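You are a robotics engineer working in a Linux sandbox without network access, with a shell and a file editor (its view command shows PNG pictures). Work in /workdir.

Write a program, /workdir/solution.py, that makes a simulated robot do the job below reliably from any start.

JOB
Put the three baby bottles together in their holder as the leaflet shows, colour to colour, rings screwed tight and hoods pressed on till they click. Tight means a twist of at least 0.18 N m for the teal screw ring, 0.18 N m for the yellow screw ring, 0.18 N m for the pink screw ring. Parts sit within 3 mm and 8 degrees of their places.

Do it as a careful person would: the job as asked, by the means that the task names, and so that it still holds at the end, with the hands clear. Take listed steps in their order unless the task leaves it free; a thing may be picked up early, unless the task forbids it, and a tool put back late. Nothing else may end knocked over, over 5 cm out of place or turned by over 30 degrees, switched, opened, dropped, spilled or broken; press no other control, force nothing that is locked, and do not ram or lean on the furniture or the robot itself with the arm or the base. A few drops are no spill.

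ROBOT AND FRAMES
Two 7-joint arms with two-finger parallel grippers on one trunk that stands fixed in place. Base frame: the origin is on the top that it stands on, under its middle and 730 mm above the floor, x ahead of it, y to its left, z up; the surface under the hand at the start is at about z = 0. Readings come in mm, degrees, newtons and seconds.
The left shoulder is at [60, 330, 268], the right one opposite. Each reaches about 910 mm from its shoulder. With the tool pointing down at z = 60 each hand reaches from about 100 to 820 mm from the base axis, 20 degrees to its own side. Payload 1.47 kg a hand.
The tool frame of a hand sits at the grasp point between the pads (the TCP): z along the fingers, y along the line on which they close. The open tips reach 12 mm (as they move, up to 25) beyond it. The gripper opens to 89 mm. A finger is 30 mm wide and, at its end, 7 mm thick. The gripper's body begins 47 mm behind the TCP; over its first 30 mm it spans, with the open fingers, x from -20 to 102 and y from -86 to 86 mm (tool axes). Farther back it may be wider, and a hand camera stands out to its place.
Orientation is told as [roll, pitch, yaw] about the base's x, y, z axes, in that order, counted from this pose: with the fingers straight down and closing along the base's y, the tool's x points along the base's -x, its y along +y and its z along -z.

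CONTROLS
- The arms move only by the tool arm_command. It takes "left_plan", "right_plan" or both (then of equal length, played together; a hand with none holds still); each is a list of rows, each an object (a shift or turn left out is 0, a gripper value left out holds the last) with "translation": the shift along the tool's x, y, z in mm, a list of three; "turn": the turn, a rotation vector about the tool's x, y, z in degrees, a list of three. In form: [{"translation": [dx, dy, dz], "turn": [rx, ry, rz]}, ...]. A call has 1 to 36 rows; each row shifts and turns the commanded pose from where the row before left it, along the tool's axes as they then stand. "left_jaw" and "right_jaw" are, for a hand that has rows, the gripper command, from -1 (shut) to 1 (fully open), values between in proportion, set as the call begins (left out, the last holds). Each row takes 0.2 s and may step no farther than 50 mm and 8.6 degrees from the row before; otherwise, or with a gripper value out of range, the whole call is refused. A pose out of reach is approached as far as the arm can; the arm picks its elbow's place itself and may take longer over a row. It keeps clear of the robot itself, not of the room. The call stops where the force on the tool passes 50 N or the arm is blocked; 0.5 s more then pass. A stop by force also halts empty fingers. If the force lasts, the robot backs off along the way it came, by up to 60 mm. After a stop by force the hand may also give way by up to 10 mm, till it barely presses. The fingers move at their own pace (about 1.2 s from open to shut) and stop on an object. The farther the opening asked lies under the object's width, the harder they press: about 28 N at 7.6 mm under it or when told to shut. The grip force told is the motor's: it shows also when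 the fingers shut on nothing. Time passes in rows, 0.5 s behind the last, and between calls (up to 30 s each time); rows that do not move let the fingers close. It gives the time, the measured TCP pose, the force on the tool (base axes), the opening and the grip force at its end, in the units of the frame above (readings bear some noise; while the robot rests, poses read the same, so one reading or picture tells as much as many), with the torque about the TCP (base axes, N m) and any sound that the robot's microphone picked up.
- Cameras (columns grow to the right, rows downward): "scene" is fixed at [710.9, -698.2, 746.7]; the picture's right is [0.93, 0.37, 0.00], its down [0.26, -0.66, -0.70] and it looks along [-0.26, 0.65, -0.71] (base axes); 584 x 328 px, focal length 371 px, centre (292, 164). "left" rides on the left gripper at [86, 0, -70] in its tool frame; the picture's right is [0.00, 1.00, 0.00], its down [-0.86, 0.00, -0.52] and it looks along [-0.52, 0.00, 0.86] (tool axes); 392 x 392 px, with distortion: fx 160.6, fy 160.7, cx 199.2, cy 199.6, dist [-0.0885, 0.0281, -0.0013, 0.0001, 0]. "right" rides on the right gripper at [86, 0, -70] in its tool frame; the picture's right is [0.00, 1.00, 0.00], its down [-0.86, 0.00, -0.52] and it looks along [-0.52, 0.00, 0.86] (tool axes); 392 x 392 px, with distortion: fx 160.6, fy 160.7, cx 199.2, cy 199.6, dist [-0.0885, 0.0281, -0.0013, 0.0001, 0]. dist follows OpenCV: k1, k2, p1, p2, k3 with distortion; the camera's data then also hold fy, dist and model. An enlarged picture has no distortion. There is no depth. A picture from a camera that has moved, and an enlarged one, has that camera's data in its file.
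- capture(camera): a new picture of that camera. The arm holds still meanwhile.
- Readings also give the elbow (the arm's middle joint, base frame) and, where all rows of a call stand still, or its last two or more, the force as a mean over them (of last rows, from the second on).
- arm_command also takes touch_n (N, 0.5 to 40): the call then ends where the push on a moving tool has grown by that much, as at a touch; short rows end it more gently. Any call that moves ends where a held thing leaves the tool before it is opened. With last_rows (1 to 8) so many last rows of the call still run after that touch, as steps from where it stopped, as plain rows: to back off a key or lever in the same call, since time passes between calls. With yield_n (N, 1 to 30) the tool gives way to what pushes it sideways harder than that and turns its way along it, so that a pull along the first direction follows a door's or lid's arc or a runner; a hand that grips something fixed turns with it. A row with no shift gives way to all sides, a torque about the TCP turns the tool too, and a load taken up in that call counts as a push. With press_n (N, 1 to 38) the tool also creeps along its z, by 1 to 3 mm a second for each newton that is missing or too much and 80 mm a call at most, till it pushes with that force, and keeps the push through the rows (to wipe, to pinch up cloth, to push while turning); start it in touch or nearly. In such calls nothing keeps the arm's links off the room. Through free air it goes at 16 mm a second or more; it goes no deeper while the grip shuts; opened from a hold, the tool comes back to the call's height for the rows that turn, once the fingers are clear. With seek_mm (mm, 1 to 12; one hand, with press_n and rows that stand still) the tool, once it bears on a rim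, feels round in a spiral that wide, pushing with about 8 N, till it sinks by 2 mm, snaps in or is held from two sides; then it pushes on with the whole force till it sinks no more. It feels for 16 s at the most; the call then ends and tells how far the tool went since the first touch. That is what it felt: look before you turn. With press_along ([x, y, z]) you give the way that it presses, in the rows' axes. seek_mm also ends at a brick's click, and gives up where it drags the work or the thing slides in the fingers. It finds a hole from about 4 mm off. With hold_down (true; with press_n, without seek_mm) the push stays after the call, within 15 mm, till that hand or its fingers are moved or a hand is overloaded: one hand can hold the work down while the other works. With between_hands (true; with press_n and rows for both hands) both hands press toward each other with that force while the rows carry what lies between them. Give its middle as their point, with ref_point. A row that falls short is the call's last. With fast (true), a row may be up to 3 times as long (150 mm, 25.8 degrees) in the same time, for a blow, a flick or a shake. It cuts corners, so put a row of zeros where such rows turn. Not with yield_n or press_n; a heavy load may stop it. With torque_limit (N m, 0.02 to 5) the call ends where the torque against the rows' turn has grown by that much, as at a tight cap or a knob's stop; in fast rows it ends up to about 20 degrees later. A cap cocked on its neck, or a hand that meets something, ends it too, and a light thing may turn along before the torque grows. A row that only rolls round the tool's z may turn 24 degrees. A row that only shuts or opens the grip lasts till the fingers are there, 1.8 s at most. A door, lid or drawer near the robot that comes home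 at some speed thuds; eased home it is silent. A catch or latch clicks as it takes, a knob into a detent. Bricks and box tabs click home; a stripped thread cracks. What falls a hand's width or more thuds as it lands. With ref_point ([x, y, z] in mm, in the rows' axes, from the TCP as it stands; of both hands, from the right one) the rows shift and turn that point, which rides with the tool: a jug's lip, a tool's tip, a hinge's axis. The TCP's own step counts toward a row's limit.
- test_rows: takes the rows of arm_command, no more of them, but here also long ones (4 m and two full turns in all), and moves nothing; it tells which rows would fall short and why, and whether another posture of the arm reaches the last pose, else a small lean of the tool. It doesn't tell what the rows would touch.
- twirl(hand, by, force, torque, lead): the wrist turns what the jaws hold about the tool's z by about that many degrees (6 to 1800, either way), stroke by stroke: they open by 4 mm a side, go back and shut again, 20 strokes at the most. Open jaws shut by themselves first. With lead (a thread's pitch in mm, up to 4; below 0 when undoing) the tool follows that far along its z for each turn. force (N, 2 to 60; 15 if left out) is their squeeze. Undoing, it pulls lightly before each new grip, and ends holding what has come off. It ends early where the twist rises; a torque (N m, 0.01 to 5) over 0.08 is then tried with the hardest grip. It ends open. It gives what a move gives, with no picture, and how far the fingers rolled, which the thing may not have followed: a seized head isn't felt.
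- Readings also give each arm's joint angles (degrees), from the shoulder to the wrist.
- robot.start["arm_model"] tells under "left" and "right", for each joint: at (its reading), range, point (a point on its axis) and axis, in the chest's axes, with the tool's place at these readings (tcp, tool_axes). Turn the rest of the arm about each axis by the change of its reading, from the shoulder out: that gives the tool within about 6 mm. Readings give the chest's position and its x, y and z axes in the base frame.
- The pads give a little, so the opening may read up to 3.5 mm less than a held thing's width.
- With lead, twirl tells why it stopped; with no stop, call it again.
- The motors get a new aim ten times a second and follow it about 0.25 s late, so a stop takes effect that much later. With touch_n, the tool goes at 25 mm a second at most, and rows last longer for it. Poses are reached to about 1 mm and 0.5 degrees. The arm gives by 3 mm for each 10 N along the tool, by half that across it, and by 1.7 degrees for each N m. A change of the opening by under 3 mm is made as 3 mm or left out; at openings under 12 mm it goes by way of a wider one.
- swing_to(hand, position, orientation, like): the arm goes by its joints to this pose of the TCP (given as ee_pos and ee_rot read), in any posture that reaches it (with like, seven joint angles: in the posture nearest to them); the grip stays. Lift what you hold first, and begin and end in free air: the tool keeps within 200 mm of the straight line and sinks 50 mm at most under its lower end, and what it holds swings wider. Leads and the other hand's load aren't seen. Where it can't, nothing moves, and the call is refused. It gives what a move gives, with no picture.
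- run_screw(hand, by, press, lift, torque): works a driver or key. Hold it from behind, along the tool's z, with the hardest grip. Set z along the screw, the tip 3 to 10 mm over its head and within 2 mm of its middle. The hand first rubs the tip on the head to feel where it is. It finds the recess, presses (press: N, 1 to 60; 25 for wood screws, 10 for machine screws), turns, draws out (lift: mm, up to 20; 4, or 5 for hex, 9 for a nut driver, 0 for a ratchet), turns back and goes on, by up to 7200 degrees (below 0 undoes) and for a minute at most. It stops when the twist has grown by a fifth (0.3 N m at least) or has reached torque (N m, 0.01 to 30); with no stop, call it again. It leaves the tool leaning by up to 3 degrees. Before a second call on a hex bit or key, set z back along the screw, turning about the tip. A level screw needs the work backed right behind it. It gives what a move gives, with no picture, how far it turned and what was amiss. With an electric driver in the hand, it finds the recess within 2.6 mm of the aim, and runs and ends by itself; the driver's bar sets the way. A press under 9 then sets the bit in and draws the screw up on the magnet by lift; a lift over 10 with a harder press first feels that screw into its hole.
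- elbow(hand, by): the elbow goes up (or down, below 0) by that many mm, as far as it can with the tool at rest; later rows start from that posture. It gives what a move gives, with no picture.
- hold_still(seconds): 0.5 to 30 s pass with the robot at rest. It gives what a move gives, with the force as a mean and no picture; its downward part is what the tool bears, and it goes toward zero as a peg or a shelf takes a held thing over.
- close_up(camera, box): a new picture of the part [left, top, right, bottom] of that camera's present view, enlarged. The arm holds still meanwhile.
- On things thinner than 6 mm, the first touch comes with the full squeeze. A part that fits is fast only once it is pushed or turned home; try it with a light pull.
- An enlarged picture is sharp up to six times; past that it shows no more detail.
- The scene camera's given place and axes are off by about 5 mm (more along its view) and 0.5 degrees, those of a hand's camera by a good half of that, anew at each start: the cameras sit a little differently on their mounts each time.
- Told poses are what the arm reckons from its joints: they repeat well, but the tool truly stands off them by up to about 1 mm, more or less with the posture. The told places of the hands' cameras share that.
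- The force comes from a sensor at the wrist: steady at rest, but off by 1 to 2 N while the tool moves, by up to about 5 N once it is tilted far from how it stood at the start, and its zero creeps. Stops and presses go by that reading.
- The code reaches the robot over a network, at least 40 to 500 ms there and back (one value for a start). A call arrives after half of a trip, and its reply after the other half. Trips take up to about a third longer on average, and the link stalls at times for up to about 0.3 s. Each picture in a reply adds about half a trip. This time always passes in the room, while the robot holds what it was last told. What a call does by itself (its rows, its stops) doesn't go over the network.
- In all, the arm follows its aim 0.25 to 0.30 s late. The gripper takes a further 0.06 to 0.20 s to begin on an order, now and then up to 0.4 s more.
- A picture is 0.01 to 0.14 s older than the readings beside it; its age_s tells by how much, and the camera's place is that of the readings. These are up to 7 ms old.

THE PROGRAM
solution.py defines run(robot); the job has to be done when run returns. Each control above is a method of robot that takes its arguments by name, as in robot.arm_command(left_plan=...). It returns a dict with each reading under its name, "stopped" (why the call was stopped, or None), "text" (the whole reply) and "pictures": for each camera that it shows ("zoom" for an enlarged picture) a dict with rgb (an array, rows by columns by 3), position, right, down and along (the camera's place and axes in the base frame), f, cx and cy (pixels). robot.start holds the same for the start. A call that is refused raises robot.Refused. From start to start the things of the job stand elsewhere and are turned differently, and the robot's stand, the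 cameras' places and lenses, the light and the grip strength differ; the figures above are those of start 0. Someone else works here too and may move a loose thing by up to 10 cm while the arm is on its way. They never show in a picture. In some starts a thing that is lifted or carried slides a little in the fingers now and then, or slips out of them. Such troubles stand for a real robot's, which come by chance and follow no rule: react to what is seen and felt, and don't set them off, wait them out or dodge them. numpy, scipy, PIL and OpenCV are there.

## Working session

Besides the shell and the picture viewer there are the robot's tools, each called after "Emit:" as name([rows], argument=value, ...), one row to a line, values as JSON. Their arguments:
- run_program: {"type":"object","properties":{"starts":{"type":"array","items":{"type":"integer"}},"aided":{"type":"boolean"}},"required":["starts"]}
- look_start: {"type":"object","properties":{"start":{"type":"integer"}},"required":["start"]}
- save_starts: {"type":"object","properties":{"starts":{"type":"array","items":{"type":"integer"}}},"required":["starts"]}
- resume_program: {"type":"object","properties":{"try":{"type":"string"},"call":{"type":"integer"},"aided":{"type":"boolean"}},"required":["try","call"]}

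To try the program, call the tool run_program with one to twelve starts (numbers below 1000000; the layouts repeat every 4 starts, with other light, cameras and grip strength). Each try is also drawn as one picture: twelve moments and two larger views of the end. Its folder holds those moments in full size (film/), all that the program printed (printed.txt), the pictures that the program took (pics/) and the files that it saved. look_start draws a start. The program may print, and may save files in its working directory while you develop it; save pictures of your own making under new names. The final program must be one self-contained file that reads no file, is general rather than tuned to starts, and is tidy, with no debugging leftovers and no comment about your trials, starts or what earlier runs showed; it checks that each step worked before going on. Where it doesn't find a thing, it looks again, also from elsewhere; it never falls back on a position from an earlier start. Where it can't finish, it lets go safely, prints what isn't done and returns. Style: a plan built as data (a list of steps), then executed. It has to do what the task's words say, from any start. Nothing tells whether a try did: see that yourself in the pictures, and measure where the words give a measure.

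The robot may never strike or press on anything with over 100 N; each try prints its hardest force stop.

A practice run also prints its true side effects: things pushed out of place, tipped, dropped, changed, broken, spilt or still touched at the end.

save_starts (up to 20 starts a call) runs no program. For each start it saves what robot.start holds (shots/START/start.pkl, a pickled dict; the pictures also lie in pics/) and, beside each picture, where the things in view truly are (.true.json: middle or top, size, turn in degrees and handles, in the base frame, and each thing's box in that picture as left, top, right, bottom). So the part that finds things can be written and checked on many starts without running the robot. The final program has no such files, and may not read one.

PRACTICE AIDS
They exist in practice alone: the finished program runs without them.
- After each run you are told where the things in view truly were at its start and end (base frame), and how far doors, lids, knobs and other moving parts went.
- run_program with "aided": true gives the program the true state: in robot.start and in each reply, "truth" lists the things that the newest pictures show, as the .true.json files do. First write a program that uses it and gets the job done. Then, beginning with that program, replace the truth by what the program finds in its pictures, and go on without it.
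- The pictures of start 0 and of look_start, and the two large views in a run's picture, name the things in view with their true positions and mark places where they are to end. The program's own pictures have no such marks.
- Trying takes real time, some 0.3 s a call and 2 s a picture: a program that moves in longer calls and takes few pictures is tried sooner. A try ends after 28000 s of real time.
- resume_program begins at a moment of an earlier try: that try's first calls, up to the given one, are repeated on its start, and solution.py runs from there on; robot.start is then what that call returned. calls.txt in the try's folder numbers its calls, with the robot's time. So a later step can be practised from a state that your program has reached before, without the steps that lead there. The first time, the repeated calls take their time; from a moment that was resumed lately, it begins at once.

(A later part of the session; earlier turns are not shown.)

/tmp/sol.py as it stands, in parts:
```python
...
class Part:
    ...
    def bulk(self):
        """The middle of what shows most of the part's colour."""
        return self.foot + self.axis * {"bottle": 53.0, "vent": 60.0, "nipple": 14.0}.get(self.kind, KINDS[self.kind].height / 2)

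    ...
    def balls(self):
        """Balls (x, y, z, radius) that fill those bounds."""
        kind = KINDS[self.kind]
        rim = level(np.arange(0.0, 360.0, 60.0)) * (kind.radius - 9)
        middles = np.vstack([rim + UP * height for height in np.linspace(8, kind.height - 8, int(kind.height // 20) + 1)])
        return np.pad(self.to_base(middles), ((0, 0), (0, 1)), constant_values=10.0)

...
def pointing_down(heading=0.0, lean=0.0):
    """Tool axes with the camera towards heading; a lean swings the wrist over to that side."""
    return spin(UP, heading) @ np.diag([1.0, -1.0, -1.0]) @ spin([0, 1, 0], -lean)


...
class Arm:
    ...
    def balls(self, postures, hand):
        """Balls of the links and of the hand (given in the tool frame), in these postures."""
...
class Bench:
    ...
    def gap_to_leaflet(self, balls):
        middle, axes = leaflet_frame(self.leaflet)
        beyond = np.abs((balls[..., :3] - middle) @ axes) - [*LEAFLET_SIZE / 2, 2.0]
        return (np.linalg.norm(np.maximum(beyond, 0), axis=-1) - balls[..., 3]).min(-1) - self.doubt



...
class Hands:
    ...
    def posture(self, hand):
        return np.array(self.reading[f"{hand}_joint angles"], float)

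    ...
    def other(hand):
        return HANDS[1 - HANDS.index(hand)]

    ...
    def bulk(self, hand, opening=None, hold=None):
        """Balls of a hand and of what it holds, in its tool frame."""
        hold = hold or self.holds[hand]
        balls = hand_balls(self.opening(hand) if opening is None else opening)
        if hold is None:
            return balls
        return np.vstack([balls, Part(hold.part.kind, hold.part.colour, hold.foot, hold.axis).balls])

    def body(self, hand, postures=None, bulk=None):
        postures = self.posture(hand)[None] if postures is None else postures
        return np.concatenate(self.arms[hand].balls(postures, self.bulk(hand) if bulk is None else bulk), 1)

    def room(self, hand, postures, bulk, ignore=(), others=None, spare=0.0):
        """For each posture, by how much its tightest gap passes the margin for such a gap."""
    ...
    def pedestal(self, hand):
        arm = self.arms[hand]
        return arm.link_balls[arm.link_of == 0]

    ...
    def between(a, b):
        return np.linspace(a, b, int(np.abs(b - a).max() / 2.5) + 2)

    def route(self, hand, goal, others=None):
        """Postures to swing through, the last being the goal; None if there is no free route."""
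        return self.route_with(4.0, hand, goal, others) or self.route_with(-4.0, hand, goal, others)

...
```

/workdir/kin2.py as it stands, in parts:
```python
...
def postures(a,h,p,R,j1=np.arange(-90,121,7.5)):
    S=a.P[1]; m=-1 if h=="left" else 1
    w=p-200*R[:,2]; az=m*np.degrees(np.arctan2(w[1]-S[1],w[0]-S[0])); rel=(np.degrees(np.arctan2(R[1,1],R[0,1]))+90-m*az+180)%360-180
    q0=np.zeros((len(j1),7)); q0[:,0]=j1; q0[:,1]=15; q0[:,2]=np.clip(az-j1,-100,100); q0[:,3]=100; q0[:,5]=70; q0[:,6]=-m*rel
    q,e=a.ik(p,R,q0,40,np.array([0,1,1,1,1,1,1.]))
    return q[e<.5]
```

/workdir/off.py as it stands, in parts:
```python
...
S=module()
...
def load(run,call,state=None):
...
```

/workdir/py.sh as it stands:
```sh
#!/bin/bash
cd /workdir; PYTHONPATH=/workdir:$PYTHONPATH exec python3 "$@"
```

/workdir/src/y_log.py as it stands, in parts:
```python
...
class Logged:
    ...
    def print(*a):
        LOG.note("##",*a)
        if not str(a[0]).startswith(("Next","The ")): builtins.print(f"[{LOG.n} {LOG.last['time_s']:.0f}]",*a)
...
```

Emit:
run_program(starts=[50,51,52,53,54,55,56,57,58,59], aided=true)

```text
start 50: the program ran to its end; ended at 1342 s after 710 calls; force stops 0; side effects: none; picture: runs/042_start50/film.png
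truly, at the start (base frame, mm): bottle holder middle [404.0, -66.0, 26.0], turned 135.0 degrees; teal vented bottle middle [577.0, -317.0, 57.0], turned 135.0 degrees; vent tube middle [595.0, -180.0, 43.0], turned 135.0 degrees; bottle nipple middle [200.0, 34.0, 29.0], turned 135.0 degrees; yellow vented bottle middle [637.0, -378.0, 57.0], turned 135.0 degrees; vent tube middle [655.0, -240.0, 43.0], turned 135.0 degrees; bottle nipple middle [140.0, 94.0, 29.0], turned 135.0 degrees; pink vented bottle middle [517.0, -257.0, 57.0], turned 135.0 degrees; vent tube middle [715.0, -300.0, 43.0], turned 135.0 degrees; bottle nipple middle [80.0, 154.0, 29.0], turned 135.0 degrees; teal screw ring middle [140.0, 214.0, 20.0], turned 45.0 degrees; teal bottle hood middle [324.0, 157.0, 33.0], turned 45.0 degrees; yellow screw ring middle [260.0, 94.0, 20.0], turned 45.0 degrees; yellow bottle hood middle [264.0, 217.0, 33.0], turned 45.0 degrees; pink screw ring middle [200.0, 154.0, 20.0], turned 45.0 degrees; pink bottle hood middle [204.0, 278.0, 33.0], turned 45.0 degrees
truly, at the end (base frame, mm): bottle holder middle [405.0, -65.0, 26.0], turned 135.0 degrees; teal vented bottle middle [466.0, -125.0, 63.0], turned 166.0 degrees; yellow vented bottle middle [405.0, -64.0, 63.0], turned 178.0 degrees; pink vented bottle middle [344.0, -5.0, 63.0], turned 132.0 degrees; bottle nipple middle [345.0, -5.0, 135.0], turned -161.0 degrees; teal screw ring middle [466.0, -125.0, 111.0], turned -70.0 degrees; teal bottle hood middle [466.0, -125.0, 137.0], turned 30.0 degrees; yellow screw ring middle [405.0, -64.0, 111.0], turned -26.0 degrees; yellow bottle hood middle [405.0, -64.0, 137.0], turned -105.0 degrees; pink screw ring middle [344.0, -5.0, 111.0],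 turned -45.0 degrees; pink bottle hood middle [344.0, -5.0, 137.0], turned -163.0 degrees; grey project board middle [433.0, -38.0, 23.0], turned 135.0 degrees; baby bottle leaflet middle [250.0, -276.0, 133.0], turned 138.0 degrees
[71 124] Trouble: the right hand stopped: stopped in row 3 (right hand): the held thing left the tool; the commanded pose is now the measured one.
[198 345] Trouble: the left hand stopped: stopped in row 10 (left hand): the held thing left the tool; the commanded pose is now the measured one.
[626 1149] Trouble: the right arm found no way: it found no way there; nothing moved.
[710 1341] All three bottles are put together.
[710 1341] real: 2022 s, cpu 250 s

start 51: the program ran to its end; ended at 1327 s after 845 calls; force stops 0; side effects: none; picture: runs/042_start51/film.png
truly, at the start (base frame, mm): bottle holder middle [443.0, 129.0, 26.0], turned 89.0 degrees; teal vented bottle middle [383.0, -170.0, 57.0], turned 89.0 degrees; vent tube middle [494.0, -87.0, 43.0], turned 89.0 degrees; bottle nipple middle [371.0, 345.0, 29.0], turned 89.0 degrees; yellow vented bottle middle [382.0, -255.0, 57.0], turned 89.0 degrees; vent tube middle [493.0, -172.0, 43.0], turned 89.0 degrees; bottle nipple middle [373.0, 430.0, 29.0], turned 89.0 degrees; pink vented bottle middle [384.0, -85.0, 57.0], turned 89.0 degrees; vent tube middle [492.0, -257.0, 43.0], turned 89.0 degrees; bottle nipple middle [374.0, 515.0, 29.0], turned 89.0 degrees; teal screw ring middle [459.0, 514.0, 20.0], turned -1.0 degrees; teal bottle hood middle [546.0, 343.0, 33.0], turned -1.0 degrees; yellow screw ring middle [456.0, 344.0, 20.0], turned -1.0 degrees; yellow bottle hood middle [548.0, 428.0, 33.0], turned -1.0 degrees; pink screw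 ring middle [458.0, 429.0, 20.0], turned -1.0 degrees; pink bottle hood middle [549.0, 513.0, 33.0], turned -1.0 degrees
truly, at the end (base frame, mm): bottle holder middle [442.0, 130.0, 26.0], turned 89.0 degrees; teal vented bottle middle [440.0, 45.0, 63.0], turned 84.0 degrees; bottle nipple middle [441.0, 45.0, 135.0], turned 56.0 degrees; yellow vented bottle middle [442.0, 131.0, 63.0], turned -110.0 degrees; bottle nipple middle [442.0, 132.0, 135.0], turned 134.0 degrees; pink vented bottle middle [443.0, 215.0, 63.0], turned -17.0 degrees; bottle nipple middle [444.0, 216.0, 135.0], turned -3.0 degrees; teal screw ring middle [440.0, 45.0, 111.0], turned 103.0 degrees; teal bottle hood middle [546.0, 343.0, 33.0], turned -1.0 degrees; yellow screw ring middle [442.0, 131.0, 111.0], turned -173.0 degrees; yellow bottle hood middle [548.0, 428.0, 33.0], turned -1.0 degrees; pink screw ring middle [443.0, 215.0, 111.0], turned -103.0 degrees; pink bottle hood middle [549.0, 513.0, 33.0], turned -1.0 degrees; grey project board middle [483.0, 129.0, 23.0], turned 89.0 degrees; baby bottle leaflet middle [153.0, -28.0, 133.0], turned 102.0 degrees; toddler t-shirt middle [342.0, -538.0, 35.0], its own corners (two of the hem, then the upper outer ends) [[435.0, -514.0, 4.0], [342.0, -508.0, 1.0], [266.0, -473.0, 3.0], [374.0, -634.0, 1.0]], the middle of its top edge [251.0, -579.0, 9.0], 22% lying open
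[133 215] Trouble: the right hand stopped: stopped in row 10 (right hand): the arm was blocked (upper arm on something outside); the commanded pose is now the measured one.
[597 940] Trouble: neither hand can get at the teal hood.
[604 955] Trouble: neither hand can get at the teal hood.
[609 968] Trouble: neither hand can get at the teal hood.
[616 985] Trouble: neither hand can get at the teal hood.
[632 1010] Trouble: neither hand can get at the teal hood.
[656 1037] Trouble: the teal hood could not be found.
[673 1059] Trouble: neither hand can get at the teal hood.
[697 1085] Trouble: the teal hood could not be found.
[713 1105] Trouble: neither hand can get at the teal hood.
[733 1136] Trouble: neither hand can get at the teal hood.
[740 1152] Trouble: neither hand can get at the teal hood.
[757 1178] Trouble: neither hand can get at the teal hood.
[774 1204] Trouble: neither hand can get at the teal hood.
[791 1232] Trouble: neither hand can get at the teal hood.
[798 1248] Trouble: neither hand can get at the teal hood.
[814 1275] Trouble: neither hand can get at the teal hood.
[838 1305] Trouble: the teal hood could not be found.
[844 1315] Trouble: neither hand can get at the teal hood.
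[845 1327] Not done: set the teal hood on; press the teal hood till it clicks; set the yellow hood on; press the yellow hood till it clicks; set the pink hood on; press the pink hood till it clicks.
[845 1327] real: 1890 s, cpu 276 s

start 52: the program ran to its end; ended at 1751 s after 1071 calls; force stops 1, the hardest at 50 N; side effects: none; picture: runs/042_start52/film.png
truly, at the start (base frame, mm): bottle holder middle [439.0, -38.0, 26.0], turned 90.0 degrees; teal vented bottle middle [382.0, -337.0, 57.0], turned 90.0 degrees; vent tube middle [492.0, -253.0, 43.0], turned 90.0 degrees; bottle nipple middle [365.0, 178.0, 29.0], turned 90.0 degrees; yellow vented bottle middle [381.0, -422.0, 57.0], turned 90.0 degrees; vent tube middle [492.0, -338.0, 43.0], turned 90.0 degrees; bottle nipple middle [366.0, 263.0, 29.0], turned 90.0 degrees; pink vented bottle middle [382.0, -252.0, 57.0], turned 90.0 degrees; vent tube middle [491.0, -423.0, 43.0], turned 90.0 degrees; bottle nipple middle [366.0, 348.0, 29.0], turned 90.0 degrees; teal screw ring middle [451.0, 347.0, 20.0], turned 0.0 degrees; teal bottle hood middle [540.0, 176.0, 33.0], turned 0.0 degrees; yellow screw ring middle [450.0, 177.0, 20.0], turned 0.0 degrees; yellow bottle hood middle [541.0, 261.0, 33.0], turned 0.0 degrees; pink screw ring middle [451.0, 262.0, 20.0], turned 0.0 degrees; pink bottle hood middle [541.0, 346.0, 33.0], turned 0.0 degrees
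truly, at the end (base frame, mm): bottle holder middle [439.0, -38.0, 26.0], turned 90.0 degrees; teal vented bottle middle [437.0, -124.0, 63.0], turned -89.0 degrees; bottle nipple middle [437.0, -124.0, 135.0], turned -7.0 degrees; yellow vented bottle middle [439.0, -37.0, 63.0], turned 78.0 degrees; bottle nipple middle [439.0, -37.0, 135.0], turned 21.0 degrees; pink vented bottle middle [439.0, 49.0, 63.0], turned 93.0 degrees; vent tube middle [439.0, 49.0, 85.0], turned 121.0 degrees; bottle nipple middle [439.0, 49.0, 135.0], turned -2.0 degrees; teal screw ring middle [437.0, -124.0, 111.0], turned -55.0 degrees; teal bottle hood middle [437.0, -124.0, 137.0], turned -45.0 degrees; yellow screw ring middle [439.0, -37.0, 111.0], turned -4.0 degrees; yellow bottle hood middle [439.0, -37.0, 137.0], turned -30.0 degrees; pink screw ring middle [439.0, 49.0, 111.0], turned -170.0 degrees; pink bottle hood middle [439.0, 49.0, 137.0], turned -30.0 degrees; grey project board middle [479.0, -38.0, 23.0], turned 90.0 degrees; toddler t-shirt middle [342.0, -638.0, 35.0], its own corners (two of the hem, then the upper outer ends) [[435.0, -614.0, 4.0], [342.0, -608.0, 1.0], [266.0, -573.0, 3.0], [374.0, -734.0, 1.0]], the middle of its top edge [251.0, -679.0, 9.0], 22% lying open
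[335 520] Trouble: the left hand stopped: stopped in row 2 (left hand): the held thing left the tool; the commanded pose is now the measured one.
[427 700] Trouble: the nipple for the yellow bottle is not where it was.
[434 712] Trouble: no free way was found.
[436 718] Trouble: the nipple for the yellow bottle is not where it was.
[442 727] Trouble: no free way was found.
[442 727] Trouble: no free way was found.
[448 748] Trouble: the left hand stopped: stopped in row 2 (left hand): the held thing left the tool; the commanded pose is now the measured one.
[449 749] Trouble: the left hand stopped: stopped in row 1 (left hand): the held thing left the tool; the commanded pose is now the measured one.
[461 770] Trouble: the nipple for the yellow bottle is not where it was.
[532 878] Trouble: the fingers did not shut on the nipple for the pink bottle.
[634 1038] Trouble: the left hand stopped: stopped (left hand): the held thing left the tool; the commanded pose is now the measured one.
[1071 1751] All three bottles are put together.
[1071 1751] real: 2284 s, cpu 219 s

start 53: the program ran to its end; ended at 2088 s after 803 calls; force stops 0; side effects: wb teat on the floor; picture: runs/042_start53/film.png
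truly, at the start (base frame, mm): bottle holder middle [431.0, 17.0, 26.0], turned 91.0 degrees; teal vented bottle middle [379.0, -283.0, 57.0], turned 91.0 degrees; vent tube middle [489.0, -197.0, 43.0], turned 91.0 degrees; bottle nipple middle [354.0, 232.0, 29.0], turned 91.0 degrees; yellow vented bottle middle [380.0, -368.0, 57.0], turned 91.0 degrees; vent tube middle [489.0, -282.0, 43.0], turned 91.0 degrees; bottle nipple middle [353.0, 317.0, 29.0], turned 91.0 degrees; pink vented bottle middle [379.0, -198.0, 57.0], turned 91.0 degrees; vent tube middle [490.0, -367.0, 43.0], turned 91.0 degrees; bottle nipple middle [352.0, 402.0, 29.0], turned 91.0 degrees; teal screw ring middle [437.0, 402.0, 20.0], turned 1.0 degrees; teal bottle hood middle [529.0, 233.0, 33.0], turned 1.0 degrees; yellow screw ring middle [439.0, 232.0, 20.0], turned 1.0 degrees; yellow bottle hood middle [528.0, 318.0, 33.0], turned 1.0 degrees; pink screw ring middle [438.0, 317.0, 20.0], turned 1.0 degrees; pink bottle hood middle [527.0, 403.0, 33.0], turned 1.0 degrees
truly, at the end (base frame, mm): bottle holder middle [431.0, 17.0, 26.0], turned 91.0 degrees; teal vented bottle middle [432.0, -69.0, 63.0], turned 105.0 degrees; vent tube middle [432.0, -69.0, 85.0], turned 91.0 degrees; bottle nipple middle [432.0, -69.0, 135.0], turned 91.0 degrees; yellow vented bottle middle [432.0, 17.0, 63.0], turned 90.0 degrees; bottle nipple middle [432.0, 17.0, 135.0], turned 121.0 degrees; pink vented bottle middle [430.0, 102.0, 63.0], turned 60.0 degrees; vent tube middle [430.0, 103.0, 85.0], turned 110.0 degrees; bottle nipple middle [1589.0, 401.0, -710.0], turned 47.0 degrees; teal screw ring middle [437.0, 402.0, 20.0], turned 1.0 degrees; teal bottle hood middle [529.0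, 233.0, 33.0], turned 1.0 degrees; yellow screw ring middle [439.0, 232.0, 20.0], turned 1.0 degrees; yellow bottle hood middle [528.0, 318.0, 33.0], turned 1.0 degrees; pink screw ring middle [438.0, 317.0, 20.0], turned 1.0 degrees; pink bottle hood middle [527.0, 403.0, 33.0], turned 1.0 degrees; toddler t-shirt middle [342.0, -638.0, 35.0], its own corners (two of the hem, then the upper outer ends) [[435.0, -614.0, 4.0], [342.0, -608.0, 1.0], [266.0, -573.0, 3.0], [374.0, -734.0, 1.0]], the middle of its top edge [251.0, -679.0, 9.0], 22% lying open
[62 81] Trouble: no free way was found.
[390 614] Trouble: the left hand stopped: stopped (left hand): the held thing left the tool; the commanded pose is now the measured one.
[407 659] Trouble: the nipple for the pink bottle is not where it was.
[429 733] Trouble: the nipple for the pink bottle is not where it was.
[466 835] Trouble: the nipple for the pink bottle could not be found.
[475 863] Trouble: the nipple for the pink bottle is not where it was.
[511 946] Trouble: the nipple for the pink bottle could not be found.
[520 979] Trouble: the nipple for the pink bottle is not where it was.
[558 1115] Trouble: the nipple for the pink bottle could not be found.
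[576 1190] Trouble: the nipple for the pink bottle is not where it was.
[591 1231] Trouble: the nipple for the pink bottle is not where it was.
[616 1348] Trouble: the nipple for the pink bottle is not where it was.
[659 1527] Trouble: the nipple for the pink bottle could not be found.
[697 1702] Trouble: the nipple for the pink bottle could not be found.
[737 1832] Trouble: the nipple for the pink bottle could not be found.
[771 1990] Trouble: no free way was found.
[773 2011] Trouble: the nipple for the pink bottle is not where it was.
[799 2083] Trouble: the nipple for the pink bottle has been moved.
[801 2084] Trouble: the nipple for the pink bottle has been moved.
[803 2088] Not done: set a nipple on the pink bottle; set the teal ring on; screw the teal ring down; tighten the teal ring; set the yellow ring on; screw the yellow ring down; tighten the yellow ring; set the pink ring on; screw the pink ring down; tighten the pink ring; set the teal hood on; press the teal hood till it clicks; set the yellow hood on; press the yellow hood till it clicks; set the pink hood on; press the pink hood till it clicks.
[803 2088] real: 3059 s, cpu 1213 s

start 54: the program ran to its end; ended at 1601 s after 1003 calls; force stops 0; side effects: none; picture: runs/042_start54/film.png
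truly, at the start (base frame, mm): bottle holder middle [404.0, -66.0, 26.0], turned 135.0 degrees; teal vented bottle middle [577.0, -317.0, 57.0], turned 135.0 degrees; vent tube middle [595.0, -180.0, 43.0], turned 135.0 degrees; bottle nipple middle [200.0, 34.0, 29.0], turned 135.0 degrees; yellow vented bottle middle [637.0, -378.0, 57.0], turned 135.0 degrees; vent tube middle [655.0, -240.0, 43.0], turned 135.0 degrees; bottle nipple middle [140.0, 94.0, 29.0], turned 135.0 degrees; pink vented bottle middle [517.0, -257.0, 57.0], turned 135.0 degrees; vent tube middle [715.0, -300.0, 43.0], turned 135.0 degrees; bottle nipple middle [80.0, 154.0, 29.0], turned 135.0 degrees; teal screw ring middle [140.0, 214.0, 20.0], turned 45.0 degrees; teal bottle hood middle [324.0, 157.0, 33.0], turned 45.0 degrees; yellow screw ring middle [260.0, 94.0, 20.0], turned 45.0 degrees; yellow bottle hood middle [264.0, 217.0, 33.0], turned 45.0 degrees; pink screw ring middle [200.0, 154.0, 20.0], turned 45.0 degrees; pink bottle hood middle [204.0, 278.0, 33.0], turned 45.0 degrees
truly, at the end (base frame, mm): bottle holder middle [405.0, -66.0, 26.0], turned 135.0 degrees; teal vented bottle middle [466.0, -128.0, 63.0], turned 117.0 degrees; yellow vented bottle middle [406.0, -67.0, 63.0], turned 175.0 degrees; bottle nipple middle [406.0, -68.0, 135.0], turned 33.0 degrees; pink vented bottle middle [344.0, -5.0, 63.0], turned 61.0 degrees; bottle nipple middle [344.0, -5.0, 135.0], turned 42.0 degrees; teal screw ring middle [466.0, -128.0, 111.0], turned -106.0 degrees; teal bottle hood middle [466.0, -128.0, 137.0], turned 0.0 degrees; yellow screw ring middle [406.0, -67.0, 111.0], turned -93.0 degrees; yellow bottle hood middle [406.0, -67.0, 137.0], turned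 -60.0 degrees; pink screw ring middle [344.0, -5.0, 111.0], turned 5.0 degrees; pink bottle hood middle [344.0, -5.0, 137.0], turned -75.0 degrees; grey project board middle [433.0, -38.0, 23.0], turned 135.0 degrees; baby bottle leaflet middle [250.0, -276.0, 133.0], turned 138.0 degrees
[290 509] Trouble: the right hand stopped: stopped in row 4 (right hand): the held thing left the tool; the commanded pose is now the measured one.
[331 564] Trouble: the right hand stopped: stopped (right hand): the held thing left the tool; the commanded pose is now the measured one.
[343 584] Trouble: the fingers did not shut on the vent for the pink bottle.
[739 1216] Trouble: the pink ring does not go onto the nipple for the pink bottle.
[783 1262] Trouble: the pink ring does not go onto the nipple for the pink bottle.
[1003 1601] All three bottles are put together.
[1003 1601] real: 2351 s, cpu 194 s

start 55: the program ran to its end; ended at 1180 s after 612 calls; force stops 0; side effects: none; picture: runs/042_start55/film.png
truly, at the start (base frame, mm): bottle holder middle [443.0, 129.0, 26.0], turned 89.0 degrees; teal vented bottle middle [383.0, -170.0, 57.0], turned 89.0 degrees; vent tube middle [494.0, -87.0, 43.0], turned 89.0 degrees; bottle nipple middle [371.0, 345.0, 29.0], turned 89.0 degrees; yellow vented bottle middle [382.0, -255.0, 57.0], turned 89.0 degrees; vent tube middle [493.0, -172.0, 43.0], turned 89.0 degrees; bottle nipple middle [373.0, 430.0, 29.0], turned 89.0 degrees; pink vented bottle middle [384.0, -85.0, 57.0], turned 89.0 degrees; vent tube middle [492.0, -257.0, 43.0], turned 89.0 degrees; bottle nipple middle [374.0, 515.0, 29.0], turned 89.0 degrees; teal screw ring middle [459.0, 514.0, 20.0], turned -1.0 degrees; teal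 bottle hood middle [546.0, 343.0, 33.0], turned -1.0 degrees; yellow screw ring middle [456.0, 344.0, 20.0], turned -1.0 degrees; yellow bottle hood middle [548.0, 428.0, 33.0], turned -1.0 degrees; pink screw ring middle [458.0, 429.0, 20.0], turned -1.0 degrees; pink bottle hood middle [549.0, 513.0, 33.0], turned -1.0 degrees
truly, at the end (base frame, mm): bottle holder middle [444.0, 129.0, 26.0], turned 89.0 degrees; teal vented bottle middle [443.0, 44.0, 63.0], turned 86.0 degrees; vent tube middle [443.0, 44.0, 85.0], turned 72.0 degrees; bottle nipple middle [443.0, 44.0, 135.0], turned -14.0 degrees; yellow vented bottle middle [445.0, 129.0, 63.0], turned 105.0 degrees; vent tube middle [445.0, 129.0, 85.0], turned 73.0 degrees; bottle nipple middle [445.0, 129.0, 135.0], turned -14.0 degrees; pink vented bottle middle [446.0, 215.0, 63.0], turned 163.0 degrees; vent tube middle [447.0, 215.0, 85.0], turned -129.0 degrees; teal screw ring middle [443.0, 44.0, 111.0], turned -1.0 degrees; teal bottle hood middle [443.0, 44.0, 137.0], turned -16.0 degrees; yellow screw ring middle [445.0, 129.0, 111.0], turned -101.0 degrees; yellow bottle hood middle [445.0, 129.0, 137.0], turned -156.0 degrees; pink screw ring middle [446.0, 215.0, 111.0], turned -71.0 degrees; pink bottle hood middle [446.0, 215.0, 137.0], turned -105.0 degrees; grey project board middle [483.0, 129.0, 23.0], turned 89.0 degrees
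[163 307] Trouble: the right hand stopped: stopped (right hand): the held thing left the tool; the commanded pose is now the measured one.
[218 419] Trouble: the left hand stopped: stopped (left hand): the held thing left the tool; the commanded pose is now the measured one.
[240 468] Trouble: the nipple for the teal bottle is not where it was.
[612 1180] All three bottles are put together.
[612 1180] real: 1641 s, cpu 73 s

start 56: the program ran to its end; ended at 1057 s after 580 calls; force stops 0; side effects: none; picture: runs/042_start56/film.png
truly, at the start (base frame, mm): bottle holder middle [439.0, -38.0, 26.0], turned 90.0 degrees; teal vented bottle middle [382.0, -337.0, 57.0], turned 90.0 degrees; vent tube middle [492.0, -253.0, 43.0], turned 90.0 degrees; bottle nipple middle [365.0, 178.0, 29.0], turned 90.0 degrees; yellow vented bottle middle [381.0, -422.0, 57.0], turned 90.0 degrees; vent tube middle [492.0, -338.0, 43.0], turned 90.0 degrees; bottle nipple middle [366.0, 263.0, 29.0], turned 90.0 degrees; pink vented bottle middle [382.0, -252.0, 57.0], turned 90.0 degrees; vent tube middle [491.0, -423.0, 43.0], turned 90.0 degrees; bottle nipple middle [366.0, 348.0, 29.0], turned 90.0 degrees; teal screw ring middle [451.0, 347.0, 20.0], turned 0.0 degrees; teal bottle hood middle [540.0, 176.0, 33.0], turned 0.0 degrees; yellow screw ring middle [450.0, 177.0, 20.0], turned 0.0 degrees; yellow bottle hood middle [541.0, 261.0, 33.0], turned 0.0 degrees; pink screw ring middle [451.0, 262.0, 20.0], turned 0.0 degrees; pink bottle hood middle [541.0, 346.0, 33.0], turned 0.0 degrees
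truly, at the end (base frame, mm): bottle holder middle [439.0, -38.0, 26.0], turned 90.0 degrees; teal vented bottle middle [438.0, -125.0, 63.0], turned 104.0 degrees; vent tube middle [438.0, -125.0, 85.0], turned 38.0 degrees; bottle nipple middle [260.0, 115.0, 11.0], turned -38.0 degrees; yellow vented bottle middle [438.0, -39.0, 63.0], turned 74.0 degrees; vent tube middle [439.0, -39.0, 85.0], turned 164.0 degrees; bottle nipple middle [366.0, 263.0, 29.0], turned 90.0 degrees; pink vented bottle middle [440.0, 49.0, 63.0], turned -16.0 degrees; vent tube middle [441.0, 49.0, 85.0], turned 164.0 degrees; bottle nipple middle [366.0, 348.0, 29.0], turned 90.0 degrees; teal screw ring middle [451.0, 347.0, 20.0], turned 0.0 degrees; teal bottle hood middle [540.0, 176.0, 33.0], turned 0.0 degrees; yellow screw ring middle [450.0, 177.0, 20.0], turned 0.0 degrees; yellow bottle hood middle [541.0, 261.0, 33.0], turned 0.0 degrees; pink screw ring middle [451.0, 262.0, 20.0], turned 0.0 degrees; pink bottle hood middle [541.0, 346.0, 33.0], turned 0.0 degrees
[128 225] Trouble: the right hand stopped: stopped in row 3 (right hand): the held thing left the tool; the commanded pose is now the measured one.
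[507 914] Trouble: the nipple for the teal bottle is not where it was.
[547 991] Trouble: neither hand can get at the nipple for the teal bottle.
[580 1057] Not done: set a nipple on the teal bottle; set a nipple on the yellow bottle; set a nipple on the pink bottle; set the teal ring on; screw the teal ring down; tighten the teal ring; set the yellow ring on; screw the yellow ring down; tighten the yellow ring; set the pink ring on; screw the pink ring down; tighten the pink ring; set the teal hood on; press the teal hood till it clicks; set the yellow hood on; press the yellow hood till it clicks; set the pink hood on; press the pink hood till it clicks.
[580 1057] real: 1218 s, cpu 163 s

start 57: the program ran to its end; ended at 557 s after 74 calls; force stops 0; side effects: none; picture: runs/042_start57/film.png
truly, at the start (base frame, mm): bottle holder middle [431.0, 17.0, 26.0], turned 91.0 degrees; teal vented bottle middle [379.0, -283.0, 57.0], turned 91.0 degrees; vent tube middle [489.0, -197.0, 43.0], turned 91.0 degrees; bottle nipple middle [354.0, 232.0, 29.0], turned 91.0 degrees; yellow vented bottle middle [380.0, -368.0, 57.0], turned 91.0 degrees; vent tube middle [489.0, -282.0, 43.0], turned 91.0 degrees; bottle nipple middle [353.0, 317.0, 29.0], turned 91.0 degrees; pink vented bottle middle [379.0, -198.0, 57.0], turned 91.0 degrees; vent tube middle [490.0, -367.0, 43.0], turned 91.0 degrees; bottle nipple middle [352.0, 402.0, 29.0], turned 91.0 degrees; teal screw ring middle [437.0, 402.0, 20.0], turned 1.0 degrees; teal bottle hood middle [529.0, 233.0, 33.0], turned 1.0 degrees; yellow screw ring middle [439.0, 232.0, 20.0], turned 1.0 degrees; yellow bottle hood middle [528.0, 318.0, 33.0], turned 1.0 degrees; pink screw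 ring middle [438.0, 317.0, 20.0], turned 1.0 degrees; pink bottle hood middle [527.0, 403.0, 33.0], turned 1.0 degrees
truly, at the end (base frame, mm): bottle holder middle [431.0, 17.0, 26.0], turned 91.0 degrees; teal vented bottle middle [379.0, -283.0, 57.0], turned 91.0 degrees; vent tube middle [489.0, -197.0, 43.0], turned 91.0 degrees; bottle nipple middle [354.0, 232.0, 29.0], turned 91.0 degrees; yellow vented bottle middle [380.0, -368.0, 57.0], turned 91.0 degrees; vent tube middle [489.0, -282.0, 43.0], turned 91.0 degrees; bottle nipple middle [353.0, 317.0, 29.0], turned 91.0 degrees; pink vented bottle middle [379.0, -198.0, 57.0], turned 91.0 degrees; vent tube middle [490.0, -367.0, 43.0], turned 91.0 degrees; bottle nipple middle [352.0, 402.0, 29.0], turned 91.0 degrees; teal screw ring middle [437.0, 402.0, 20.0], turned 1.0 degrees; teal bottle hood middle [529.0, 233.0, 33.0], turned 1.0 degrees; yellow screw ring middle [439.0, 232.0, 20.0], turned 1.0 degrees; yellow bottle hood middle [528.0, 318.0, 33.0], turned 1.0 degrees; pink screw ring middle [438.0, 317.0, 20.0], turned 1.0 degrees; pink bottle hood middle [527.0, 403.0, 33.0], turned 1.0 degrees
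[4 0] Trouble: no free way was found.
[8 0] Trouble: no free way was found.
[12 0] Trouble: no free way was found.
[16 0] Trouble: no free way was found.
[20 0] Trouble: no free way was found.
[24 0] Trouble: no free way was found.
[28 0] Trouble: no free way was found.
[32 0] Trouble: no free way was found.
[36 0] Trouble: no free way was found.
[40 0] Trouble: no free way was found.
[44 0] Trouble: no free way was found.
[48 0] Trouble: no free way was found.
[52 0] Trouble: no free way was found.
[56 0] Trouble: no free way was found.
[60 0] Trouble: no free way was found.
[64 0] Trouble: no free way was found.
[68 0] Trouble: no free way was found.
[72 0] Trouble: no free way was found.
[74 557] Not done: find the parts; stand the teal bottle in its hole; stand the yellow bottle in its hole; stand the pink bottle in its hole; put a vent into the teal bottle; put a vent into the yellow bottle; put a vent into the pink bottle; set a nipple on the teal bottle; set a nipple on the yellow bottle; set a nipple on the pink bottle; set the teal ring on; screw the teal ring down; tighten the teal ring; set the yellow ring on; screw the yellow ring down; tighten the yellow ring; set the pink ring on; screw the pink ring down; tighten the pink ring; set the teal hood on; press the teal hood till it clicks; set the yellow hood on; press the yellow hood till it clicks; set the pink hood on; press the pink hood till it clicks.
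[74 557] real: 1081 s, cpu 549 s

start 58: the program ran to its end; ended at 1146 s after 684 calls; force stops 0; side effects: none; picture: runs/042_start58/film.png
truly, at the start (base frame, mm): bottle holder middle [404.0, -66.0, 26.0], turned 135.0 degrees; teal vented bottle middle [577.0, -317.0, 57.0], turned 135.0 degrees; vent tube middle [595.0, -180.0, 43.0], turned 135.0 degrees; bottle nipple middle [200.0, 34.0, 29.0], turned 135.0 degrees; yellow vented bottle middle [637.0, -378.0, 57.0], turned 135.0 degrees; vent tube middle [655.0, -240.0, 43.0], turned 135.0 degrees; bottle nipple middle [140.0, 94.0, 29.0], turned 135.0 degrees; pink vented bottle middle [517.0, -257.0, 57.0], turned 135.0 degrees; vent tube middle [715.0, -300.0, 43.0], turned 135.0 degrees; bottle nipple middle [80.0, 154.0, 29.0], turned 135.0 degrees; teal screw ring middle [140.0, 214.0, 20.0], turned 45.0 degrees; teal bottle hood middle [324.0, 157.0, 33.0], turned 45.0 degrees; yellow screw ring middle [260.0, 94.0, 20.0], turned 45.0 degrees; yellow bottle hood middle [264.0, 217.0, 33.0], turned 45.0 degrees; pink screw ring middle [200.0, 154.0, 20.0], turned 45.0 degrees; pink bottle hood middle [204.0, 278.0, 33.0], turned 45.0 degrees
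truly, at the end (base frame, mm): bottle holder middle [405.0, -66.0, 26.0], turned 135.0 degrees; teal vented bottle middle [467.0, -127.0, 63.0], turned -12.0 degrees; bottle nipple middle [467.0, -128.0, 135.0], turned 113.0 degrees; yellow vented bottle middle [406.0, -66.0, 63.0], turned 121.0 degrees; bottle nipple middle [406.0, -66.0, 135.0], turned 6.0 degrees; pink vented bottle middle [345.0, -5.0, 63.0], turned 162.0 degrees; vent tube middle [345.0, -5.0, 85.0], turned 148.0 degrees; bottle nipple middle [345.0, -5.0, 135.0], turned -64.0 degrees; teal screw ring middle [467.0, -127.0, 111.0], turned 30.0 degrees; teal bottle hood middle [467.0, -127.0, 137.0], turned -78.0 degrees; yellow screw ring middle [406.0, -66.0, 111.0], turned -56.0 degrees; yellow bottle hood middle [406.0, -66.0, 137.0], turned -123.0 degrees; pink screw ring middle [345.0, -5.0, 111.0], turned -15.0 degrees; pink bottle hood middle [345.0, -5.0, 137.0], turned -75.0 degrees; grey project board middle [433.0, -38.0, 23.0], turned 135.0 degrees; baby bottle leaflet middle [250.0, -276.0, 133.0], turned 138.0 degrees
[684 1146] All three bottles are put together.
[684 1146] real: 1650 s, cpu 117 s

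start 59: the program ran to its end; ended at 1334 s after 809 calls; force stops 0; side effects: none; picture: runs/042_start59/film.png
truly, at the start (base frame, mm): bottle holder middle [443.0, 129.0, 26.0], turned 89.0 degrees; teal vented bottle middle [383.0, -170.0, 57.0], turned 89.0 degrees; vent tube middle [494.0, -87.0, 43.0], turned 89.0 degrees; bottle nipple middle [371.0, 345.0, 29.0], turned 89.0 degrees; yellow vented bottle middle [382.0, -255.0, 57.0], turned 89.0 degrees; vent tube middle [493.0, -172.0, 43.0], turned 89.0 degrees; bottle nipple middle [373.0, 430.0, 29.0], turned 89.0 degrees; pink vented bottle middle [384.0, -85.0, 57.0], turned 89.0 degrees; vent tube middle [492.0, -257.0, 43.0], turned 89.0 degrees; bottle nipple middle [374.0, 515.0, 29.0], turned 89.0 degrees; teal screw ring middle [459.0, 514.0, 20.0], turned -1.0 degrees; teal bottle hood middle [546.0, 343.0, 33.0], turned -1.0 degrees; yellow screw ring middle [456.0, 344.0, 20.0], turned -1.0 degrees; yellow bottle hood middle [548.0, 428.0, 33.0], turned -1.0 degrees; pink screw ring middle [458.0, 429.0, 20.0], turned -1.0 degrees; pink bottle hood middle [549.0, 513.0, 33.0], turned -1.0 degrees
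truly, at the end (base frame, mm): bottle holder middle [443.0, 129.0, 26.0], turned 89.0 degrees; teal vented bottle middle [440.0, 44.0, 63.0], turned 94.0 degrees; yellow vented bottle middle [442.0, 130.0, 63.0], turned 160.0 degrees; bottle nipple middle [443.0, 129.0, 135.0], turned 5.0 degrees; pink vented bottle middle [444.0, 216.0, 63.0], turned 46.0 degrees; bottle nipple middle [444.0, 217.0, 135.0], turned -11.0 degrees; teal screw ring middle [440.0, 44.0, 111.0], turned -95.0 degrees; teal bottle hood middle [440.0, 44.0, 137.0], turned -21.0 degrees; yellow screw ring middle [442.0, 130.0, 111.0], turned -12.0 degrees; yellow bottle hood middle [442.0, 130.0, 137.0], turned 138.0 degrees; pink screw ring middle [444.0, 216.0, 111.0], turned -66.0 degrees; pink bottle hood middle [444.0, 216.0, 137.0], turned -61.0 degrees; grey project board middle [483.0, 129.0, 23.0], turned 89.0 degrees; baby bottle leaflet middle [170.0, -24.0, 133.0], turned 94.0 degrees
[313 538] Trouble: the nipple for the teal bottle is not where it was.
[809 1334] All three bottles are put together.
[809 1334] real: 1791 s, cpu 146 s
```

```bash
cd /workdir; head -20 runs/042_start57/log.txt | cut -c1-250; ls runs/042_start57 | head; python3 - <<'E'
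import pickle
s=pickle.load(open("runs/042_start57/start.pkl","rb"))
print({k:v for k,v in s.items() if k not in("pictures","truth","arm_model","text")})
for t in s["truth"]:
    if "leaflet" in str(t) or "board" in str(t): print(t)
E
```

```text
## Next: find the parts.
1 close_up scene 
2 close_up scene 
3 close_up scene 
4 close_up scene 
   scan for 18 found 16 
## Trouble: no free way was found.
## Next: find the parts.
5 close_up scene 
6 close_up scene 
7 close_up scene 
8 close_up scene 
   scan for 18 found 16 
## Trouble: no free way was found.
## Next: find the parts.
9 close_up scene 
10 close_up scene 
11 close_up scene 
12 close_up scene 
   scan for 18 found 16 
calls.txt
film
film.png
log.txt
pics
printed.txt
s0000.pkl
s0004.pkl
s0008.pkl
s0012.pkl
{'stopped': None, 'time_s': 0.0, 'left_ee_pos': [402.5, 498.9, 263.1], 'left_ee_rot': [0.0, 0.0, 0.0], 'left_wrist_force': [0.0, 0.0, 0.0], 'left_moment': [0.0, 0.0, 0.0], 'left_grip_width': 88.8, 'left_grasp_force': 0.1, 'left_joint angles': [-52.1, -19.9, 22.8, 129.5, 8.1, 69.1, 146.6], 'left_elbow': [42.8, 275.2, 559.9], 'right_ee_pos': [527.4, 31.1, 257.8], 'right_ee_rot': [0.0, -0.1, 0.2], 'right_wrist_force': [0.0, 0.0, 0.0], 'right_moment': [0.0, 0.0, 0.0], 'right_grip_width': 88.8, 'right_grasp_force': 0.1, 'right_joint angles': [24.4, 24.0, 17.2, 81.5, -7.2, 75.6, -138.2], 'right_elbow': [204.0, -248.1, 515.1], 'chest position': [-0.1, 0.2, 268.0], 'chest axes': [[1.0, 0.0, 0.0], [0.0, 1.0, 0.0], [0.0, 0.0, 1.0]]}
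```

View /workdir/runs/042_start57/film.png

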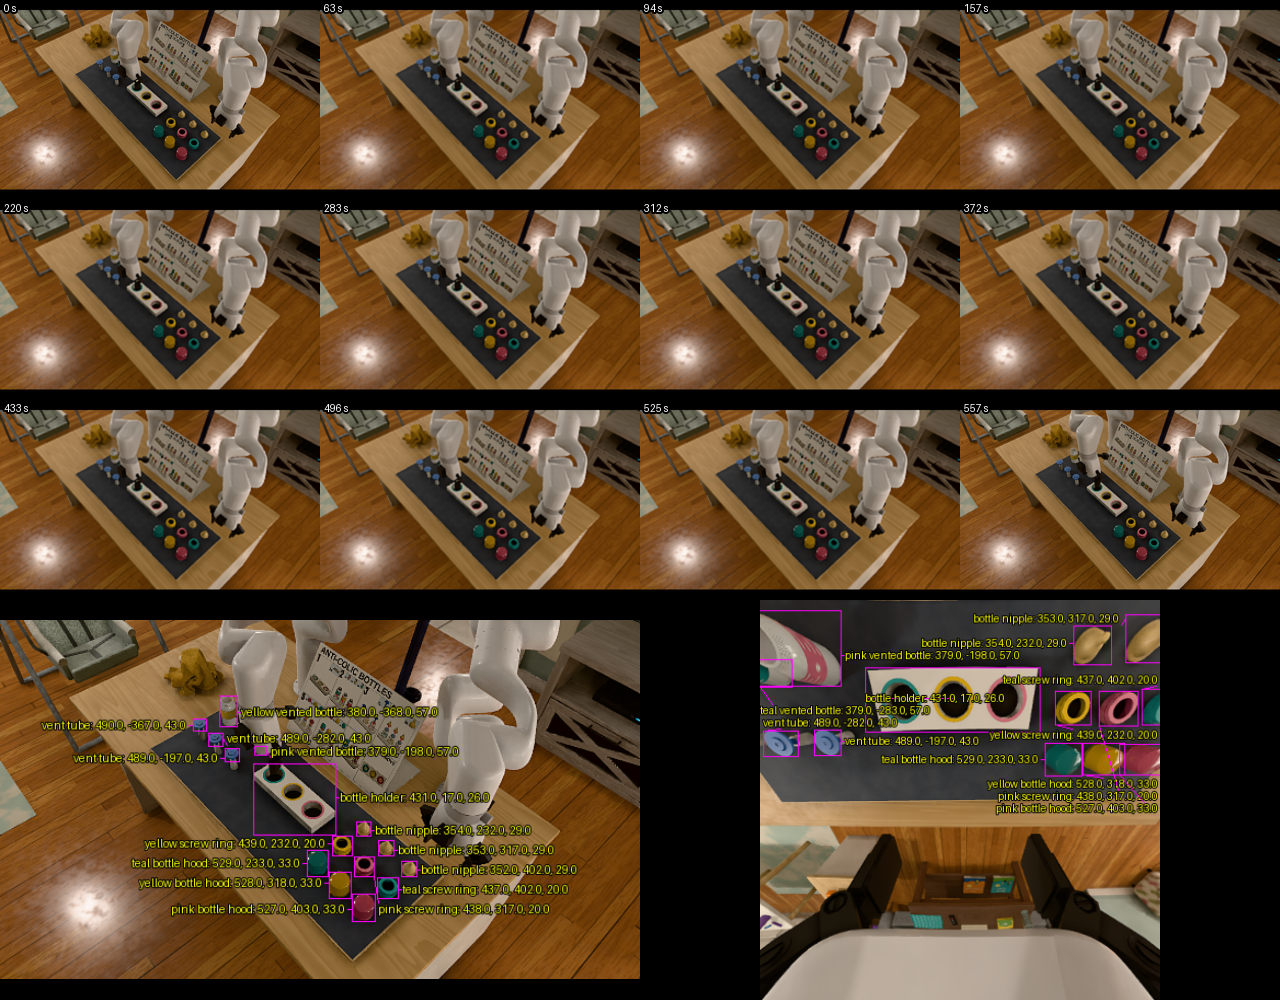

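```bash
cd /workdir; cat > /tmp/d4.py <<'E'
from off import *
A,K=load("042_start57",4); B=A.bench; H=A.hands
print(B.board.tolist(),B.leaflet,B.doubt,B.holder,B.row)
for p in B.parts: print("  ",p,np.round(p.middle),p.stage,"lost" if p.lost else "")
for h in S.HANDS:
    print(h,"room now",H.room(h,H.posture(h)[None],H.bulk(h),spare=10.),B.gap_to_leaflet(H.body(h)))
    before=B.holder
    choices = [[(np.r_[before[:2], 170.0], S.pointing_down(heading - turn)) for turn in range(0, 181, 45)] for heading in S.HEADINGS]
    ways=H.ways(h,choices,H.bulk(h)); print(h,len(ways))
    for w in ways[:4]: print(round(w.merit),w.postures[0],H.route(h,w.postures[0],H.pedestal(H.other(h))) is not None)
E
./py.sh /tmp/d4.py
```

```text
[[641.5, 476.0], [641.5, -444.0], [306.5, -444.0], [306.5, 476.0]] [250.8 -13.3   0.5] 15.0 [432.9  21.6  43. ] [-0. -1.  0.]
   teal hole [432. -64.  43.] 1 
   yellow hole [433.  22.  43.] 1 
   pink hole [434. 108.  43.] 1 
   teal bottle [ 0.  0. 57.] 0 lost
   yellow bottle [ 378. -364.   57.] 0 
   pink bottle [ 0.  0. 57.] 0 lost
   vent for the teal bottle [ 486. -280.   42.] 0 
   vent for the yellow bottle [ 487. -194.   42.] 0 
   vent for the pink bottle [ 488. -362.   42.] 0 
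   nipple for the teal bottle [358. 403.  28.] 0 
   nipple for the yellow bottle [358. 318.  28.] 0 
   nipple for the pink bottle [358. 234.  28.] 0 
   teal ring [444. 405.  20.] 0 
   yellow ring [444. 234.  20.] 0 
   pink ring [444. 321.  20.] 0 
   teal hood [532. 236.  33.] 0 
   yellow hood [532. 321.  33.] 0 
   pink hood [532. 404.  33.] 0 
left room now [2.2] [19.2]
left 94
21 [ 50.    6.5 -10.7 119.3   1.5  54.4  53.5] False
21 [ 50.    6.5 -10.7 119.3   1.5  54.4  68.5] False
21 [ 50.    6.5 -10.7 119.3   1.5  54.4  83.5] False
21 [ 50.    6.5 -10.7 119.3   1.5  54.4  98.5] False
right room now [-1.4] [15.6]
right 89
22 [  40.    11.4    3.5  112.7   -0.8   55.9 -121.1] True
22 [  40.    11.4    3.5  112.7   -0.8   55.9 -106.1] True
22 [  50.    11.5   -7.1  112.7    1.7   55.9 -122.9] True
22 [  50.    11.5   -7.1  112.7    1.7   55.9 -107.9] True
```

```bash
cd /workdir; cat >> /tmp/d4.py <<'E'
h="left"; ways=H.ways(h,choices,H.bulk(h)); arm=H.arms[h]
print(sorted(Counter(round(w.postures[0][0]) for w in ways).items()))
P=H.between(H.posture(h),ways[0].postures[0])[::3]
links,held=arm.balls(P,H.bulk(h))
for k,q in enumerate(P): print(np.round(q),[round(B.gap_to_leaflet(links[k,arm.link_of==l])+B.doubt) for l in (1,2,3,4,5,6)],H.room(h,q[None],H.bulk(h),others=H.pedestal("right"),spare=10.))
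for j1 in range(-160,161,20):
    q=np.array([j1,10,0,100,0,70,0.]); print(j1,round(B.gap_to_leaflet(arm.balls(q[None],H.bulk(h))[0][0,(arm.link_of==1)|(arm.link_of==2)])+15),end="; ")
E
sed -i 's/^from off import \*/from off import *\nfrom collections import Counter/' /tmp/d4.py; ./py.sh /tmp/d4.py | tail -20; grep -h "leaflet" shots/1/*.json shots/1/pics/*.true.json 2>/dev/null | head -3
```

```text
22 [  40.    11.4    3.5  112.7   -0.8   55.9 -121.1] True
22 [  40.    11.4    3.5  112.7   -0.8   55.9 -106.1] True
22 [  50.    11.5   -7.1  112.7    1.7   55.9 -122.9] True
22 [  50.    11.5   -7.1  112.7    1.7   55.9 -107.9] True
[(30, 11), (40, 10), (50, 10), (60, 10), (70, 10), (80, 10), (90, 11), (100, 11), (110, 11)]
[-52. -20.  23. 130.   8.  69. 147.] [61, 34, 198, 279, 325, 379] [2.2]
[-45. -18.  20. 129.   8.  68. 140.] [57, 29, 205, 284, 324, 375] [-3.3]
[-37. -16.  18. 128.   7.  67. 133.] [54, 23, 211, 289, 323, 370] [-9.]
[-30. -14.  15. 127.   7.  66. 126.] [52, 21, 216, 292, 321, 364] [-11.2]
[-22. -12.  13. 127.   6.  65. 119.] [50, 23, 220, 294, 317, 358] [-9.]
[-15. -10.  11. 126.   6.  64. 113.] [50, 24, 223, 295, 314, 351] [-7.9]
[ -7.  -8.   8. 125.   5.  63. 106.] [51, 23, 225, 295, 309, 344] [-9.5]
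[  0.  -6.   6. 124.   5.  62.  99.] [53, 24, 226, 294, 303, 336] [-8.2]
[  8.  -4.   3. 124.   4.  60.  92.] [56, 29, 225, 291, 297, 328] [-3.2]
[ 15.  -3.   1. 123.   4.  59.  85.] [60, 37, 224, 287, 289, 319] [4.7]
[ 23.  -1.  -2. 122.   3.  58.  78.] [64, 47, 222, 279, 282, 310] [14.6]
[ 30.   1.  -4. 121.   3.  57.  72.] [69, 58, 218, 272, 274, 298] [25.6]
[ 38.   3.  -7. 121.   2.  56.  65.] [74, 69, 214, 264, 265, 283] [37.2]
[ 45.   5.  -9. 120.   2.  55.  58.] [80, 79, 210, 255, 255, 264] [47.1]
-160 93; -140 94; -120 95; -100 95; -80 75; -60 45; -40 25; -20 24; 0 22; 20 41; 40 71; 60 92; 80 95; 100 94; 120 94; 140 93; 160 93; 
```

```bash
cd /workdir; ./lg.sh 042_start51 122 138 230; cat lg.sh
```

```text
   fit_resting bottle pink m 2.13 at [384.3, -83.2, 9.2] tilt 0 az 148 err [0.3, 1.8, 0.2] true tilt 0 yaw 89.0
123 [194] r {2,jaw: 70} p[384.2,-82.9,151.5] r[0.0,-0.2,-45.1] F[-0.9,0.5,0.6] w69.4 g0.0  
124 [198] r {7,touch_n: 5} p[384.4,-82.9,84.4] r[-0.1,0.1,-45.0] F[0.1,0.1,0.6] w69.4 g0.1  
   fit_resting bottle pink m 2.07 at [384.2, -83.1, 8.7] tilt 0 az 157 err [0.2, 1.9, -0.3] true tilt 0 yaw 89.0
126 [200] r {1,jaw: 43} p[384.4,-82.9,84.6] r[-0.1,0.1,-45.0] F[0.0,0.1,0.9] w50.6 g24.4  
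127 [201] r {3} p[383.3,-83.4,182.5] r[-0.1,0.1,-45.0] F[-0.5,-0.1,0.6] w50.6 g23.9  
   fit_held bottle pink m 2.05 at [384.1, -83.1, 107.0] tilt 0 az 159 err [-0.2, 2.0, -0.0] true tilt 0 yaw 89.0
129 [203] r swing  p[382.9,-83.8,220.1] r[0.0,0.1,-45.0] F[-0.2,0.3,0.4] w50.6 g25.1  
130 [208] r swing  p[526.6,233.5,129.6] r[-0.3,55.1,153.0] F[-0.3,1.1,0.5] w50.6 g24.2  
131 [209] r {2} p[573.4,209.7,130.0] r[-0.4,55.1,153.0] F[-0.3,1.2,0.5] w50.6 g24.5  
132 [211] r {4,touch_n: 4} p[572.7,210.5,99.3] r[-0.5,55.1,152.9] F[-0.2,1.2,0.3] w50.6 g24.3  
133 [215] r {13,touch_n: 3} p[564.6,211.1,89.5] r[-0.7,55.1,152.8] F[-0.1,0.9,0.4] w50.6 g24.3  10 (right hand): the arm was blocked (upper arm on something outside); the  
## Trouble: the right hand stopped:  10 (right hand): the arm was blocked (upper arm on something outside)
134 [216] r {4} p[564.7,211.1,89.6] r[-0.7,55.1,152.8] F[-0.3,1.1,0.5] w50.6 g24.6  
135 [217] r {3} p[564.3,210.9,192.7] r[-0.7,55.1,152.8] F[-0.1,0.9,0.4] w50.6 g24.3  
## Next: stand the pink bottle in its hole.
   fit_held bottle pink m 1.81 at [618.5, 184.3, 148.5] tilt 55 az 153 err [0.5, 0.8, 0.3] true tilt 55 yaw -88.0
137 [221] l swing  p[245.2,665.8,325.4] r[6.5,18.7,138.1] F[-1.0,-0.4,0.6] w69.4 g0.1  
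138 [224] r swing  p[407.7,179.0,279.0] r[-0.1,0.6,-134.9] F[0.1,-0.1,0.4] w50.6 g24.2  
#!/bin/bash
# lg.sh run from to
awk -v a=$2 -v b=$3 '{ if ($1+0>0) n=$1+0; if (n>=a && n<=b) print }' runs/$1/log.txt | grep -v -E "^[0-9]+ (close_up|capture) *(left|right|scene)? *$" | sed 's/arm_c //; s/ J\[[^]]*\]//; s/ M\[[^]]*\]//; s/plan: //; s/stopped in row//; s/the force on the tool.*/TOUCH/; s/; the commanded.*//; s/ want .*//' | cut -c1-${4:-170}
```

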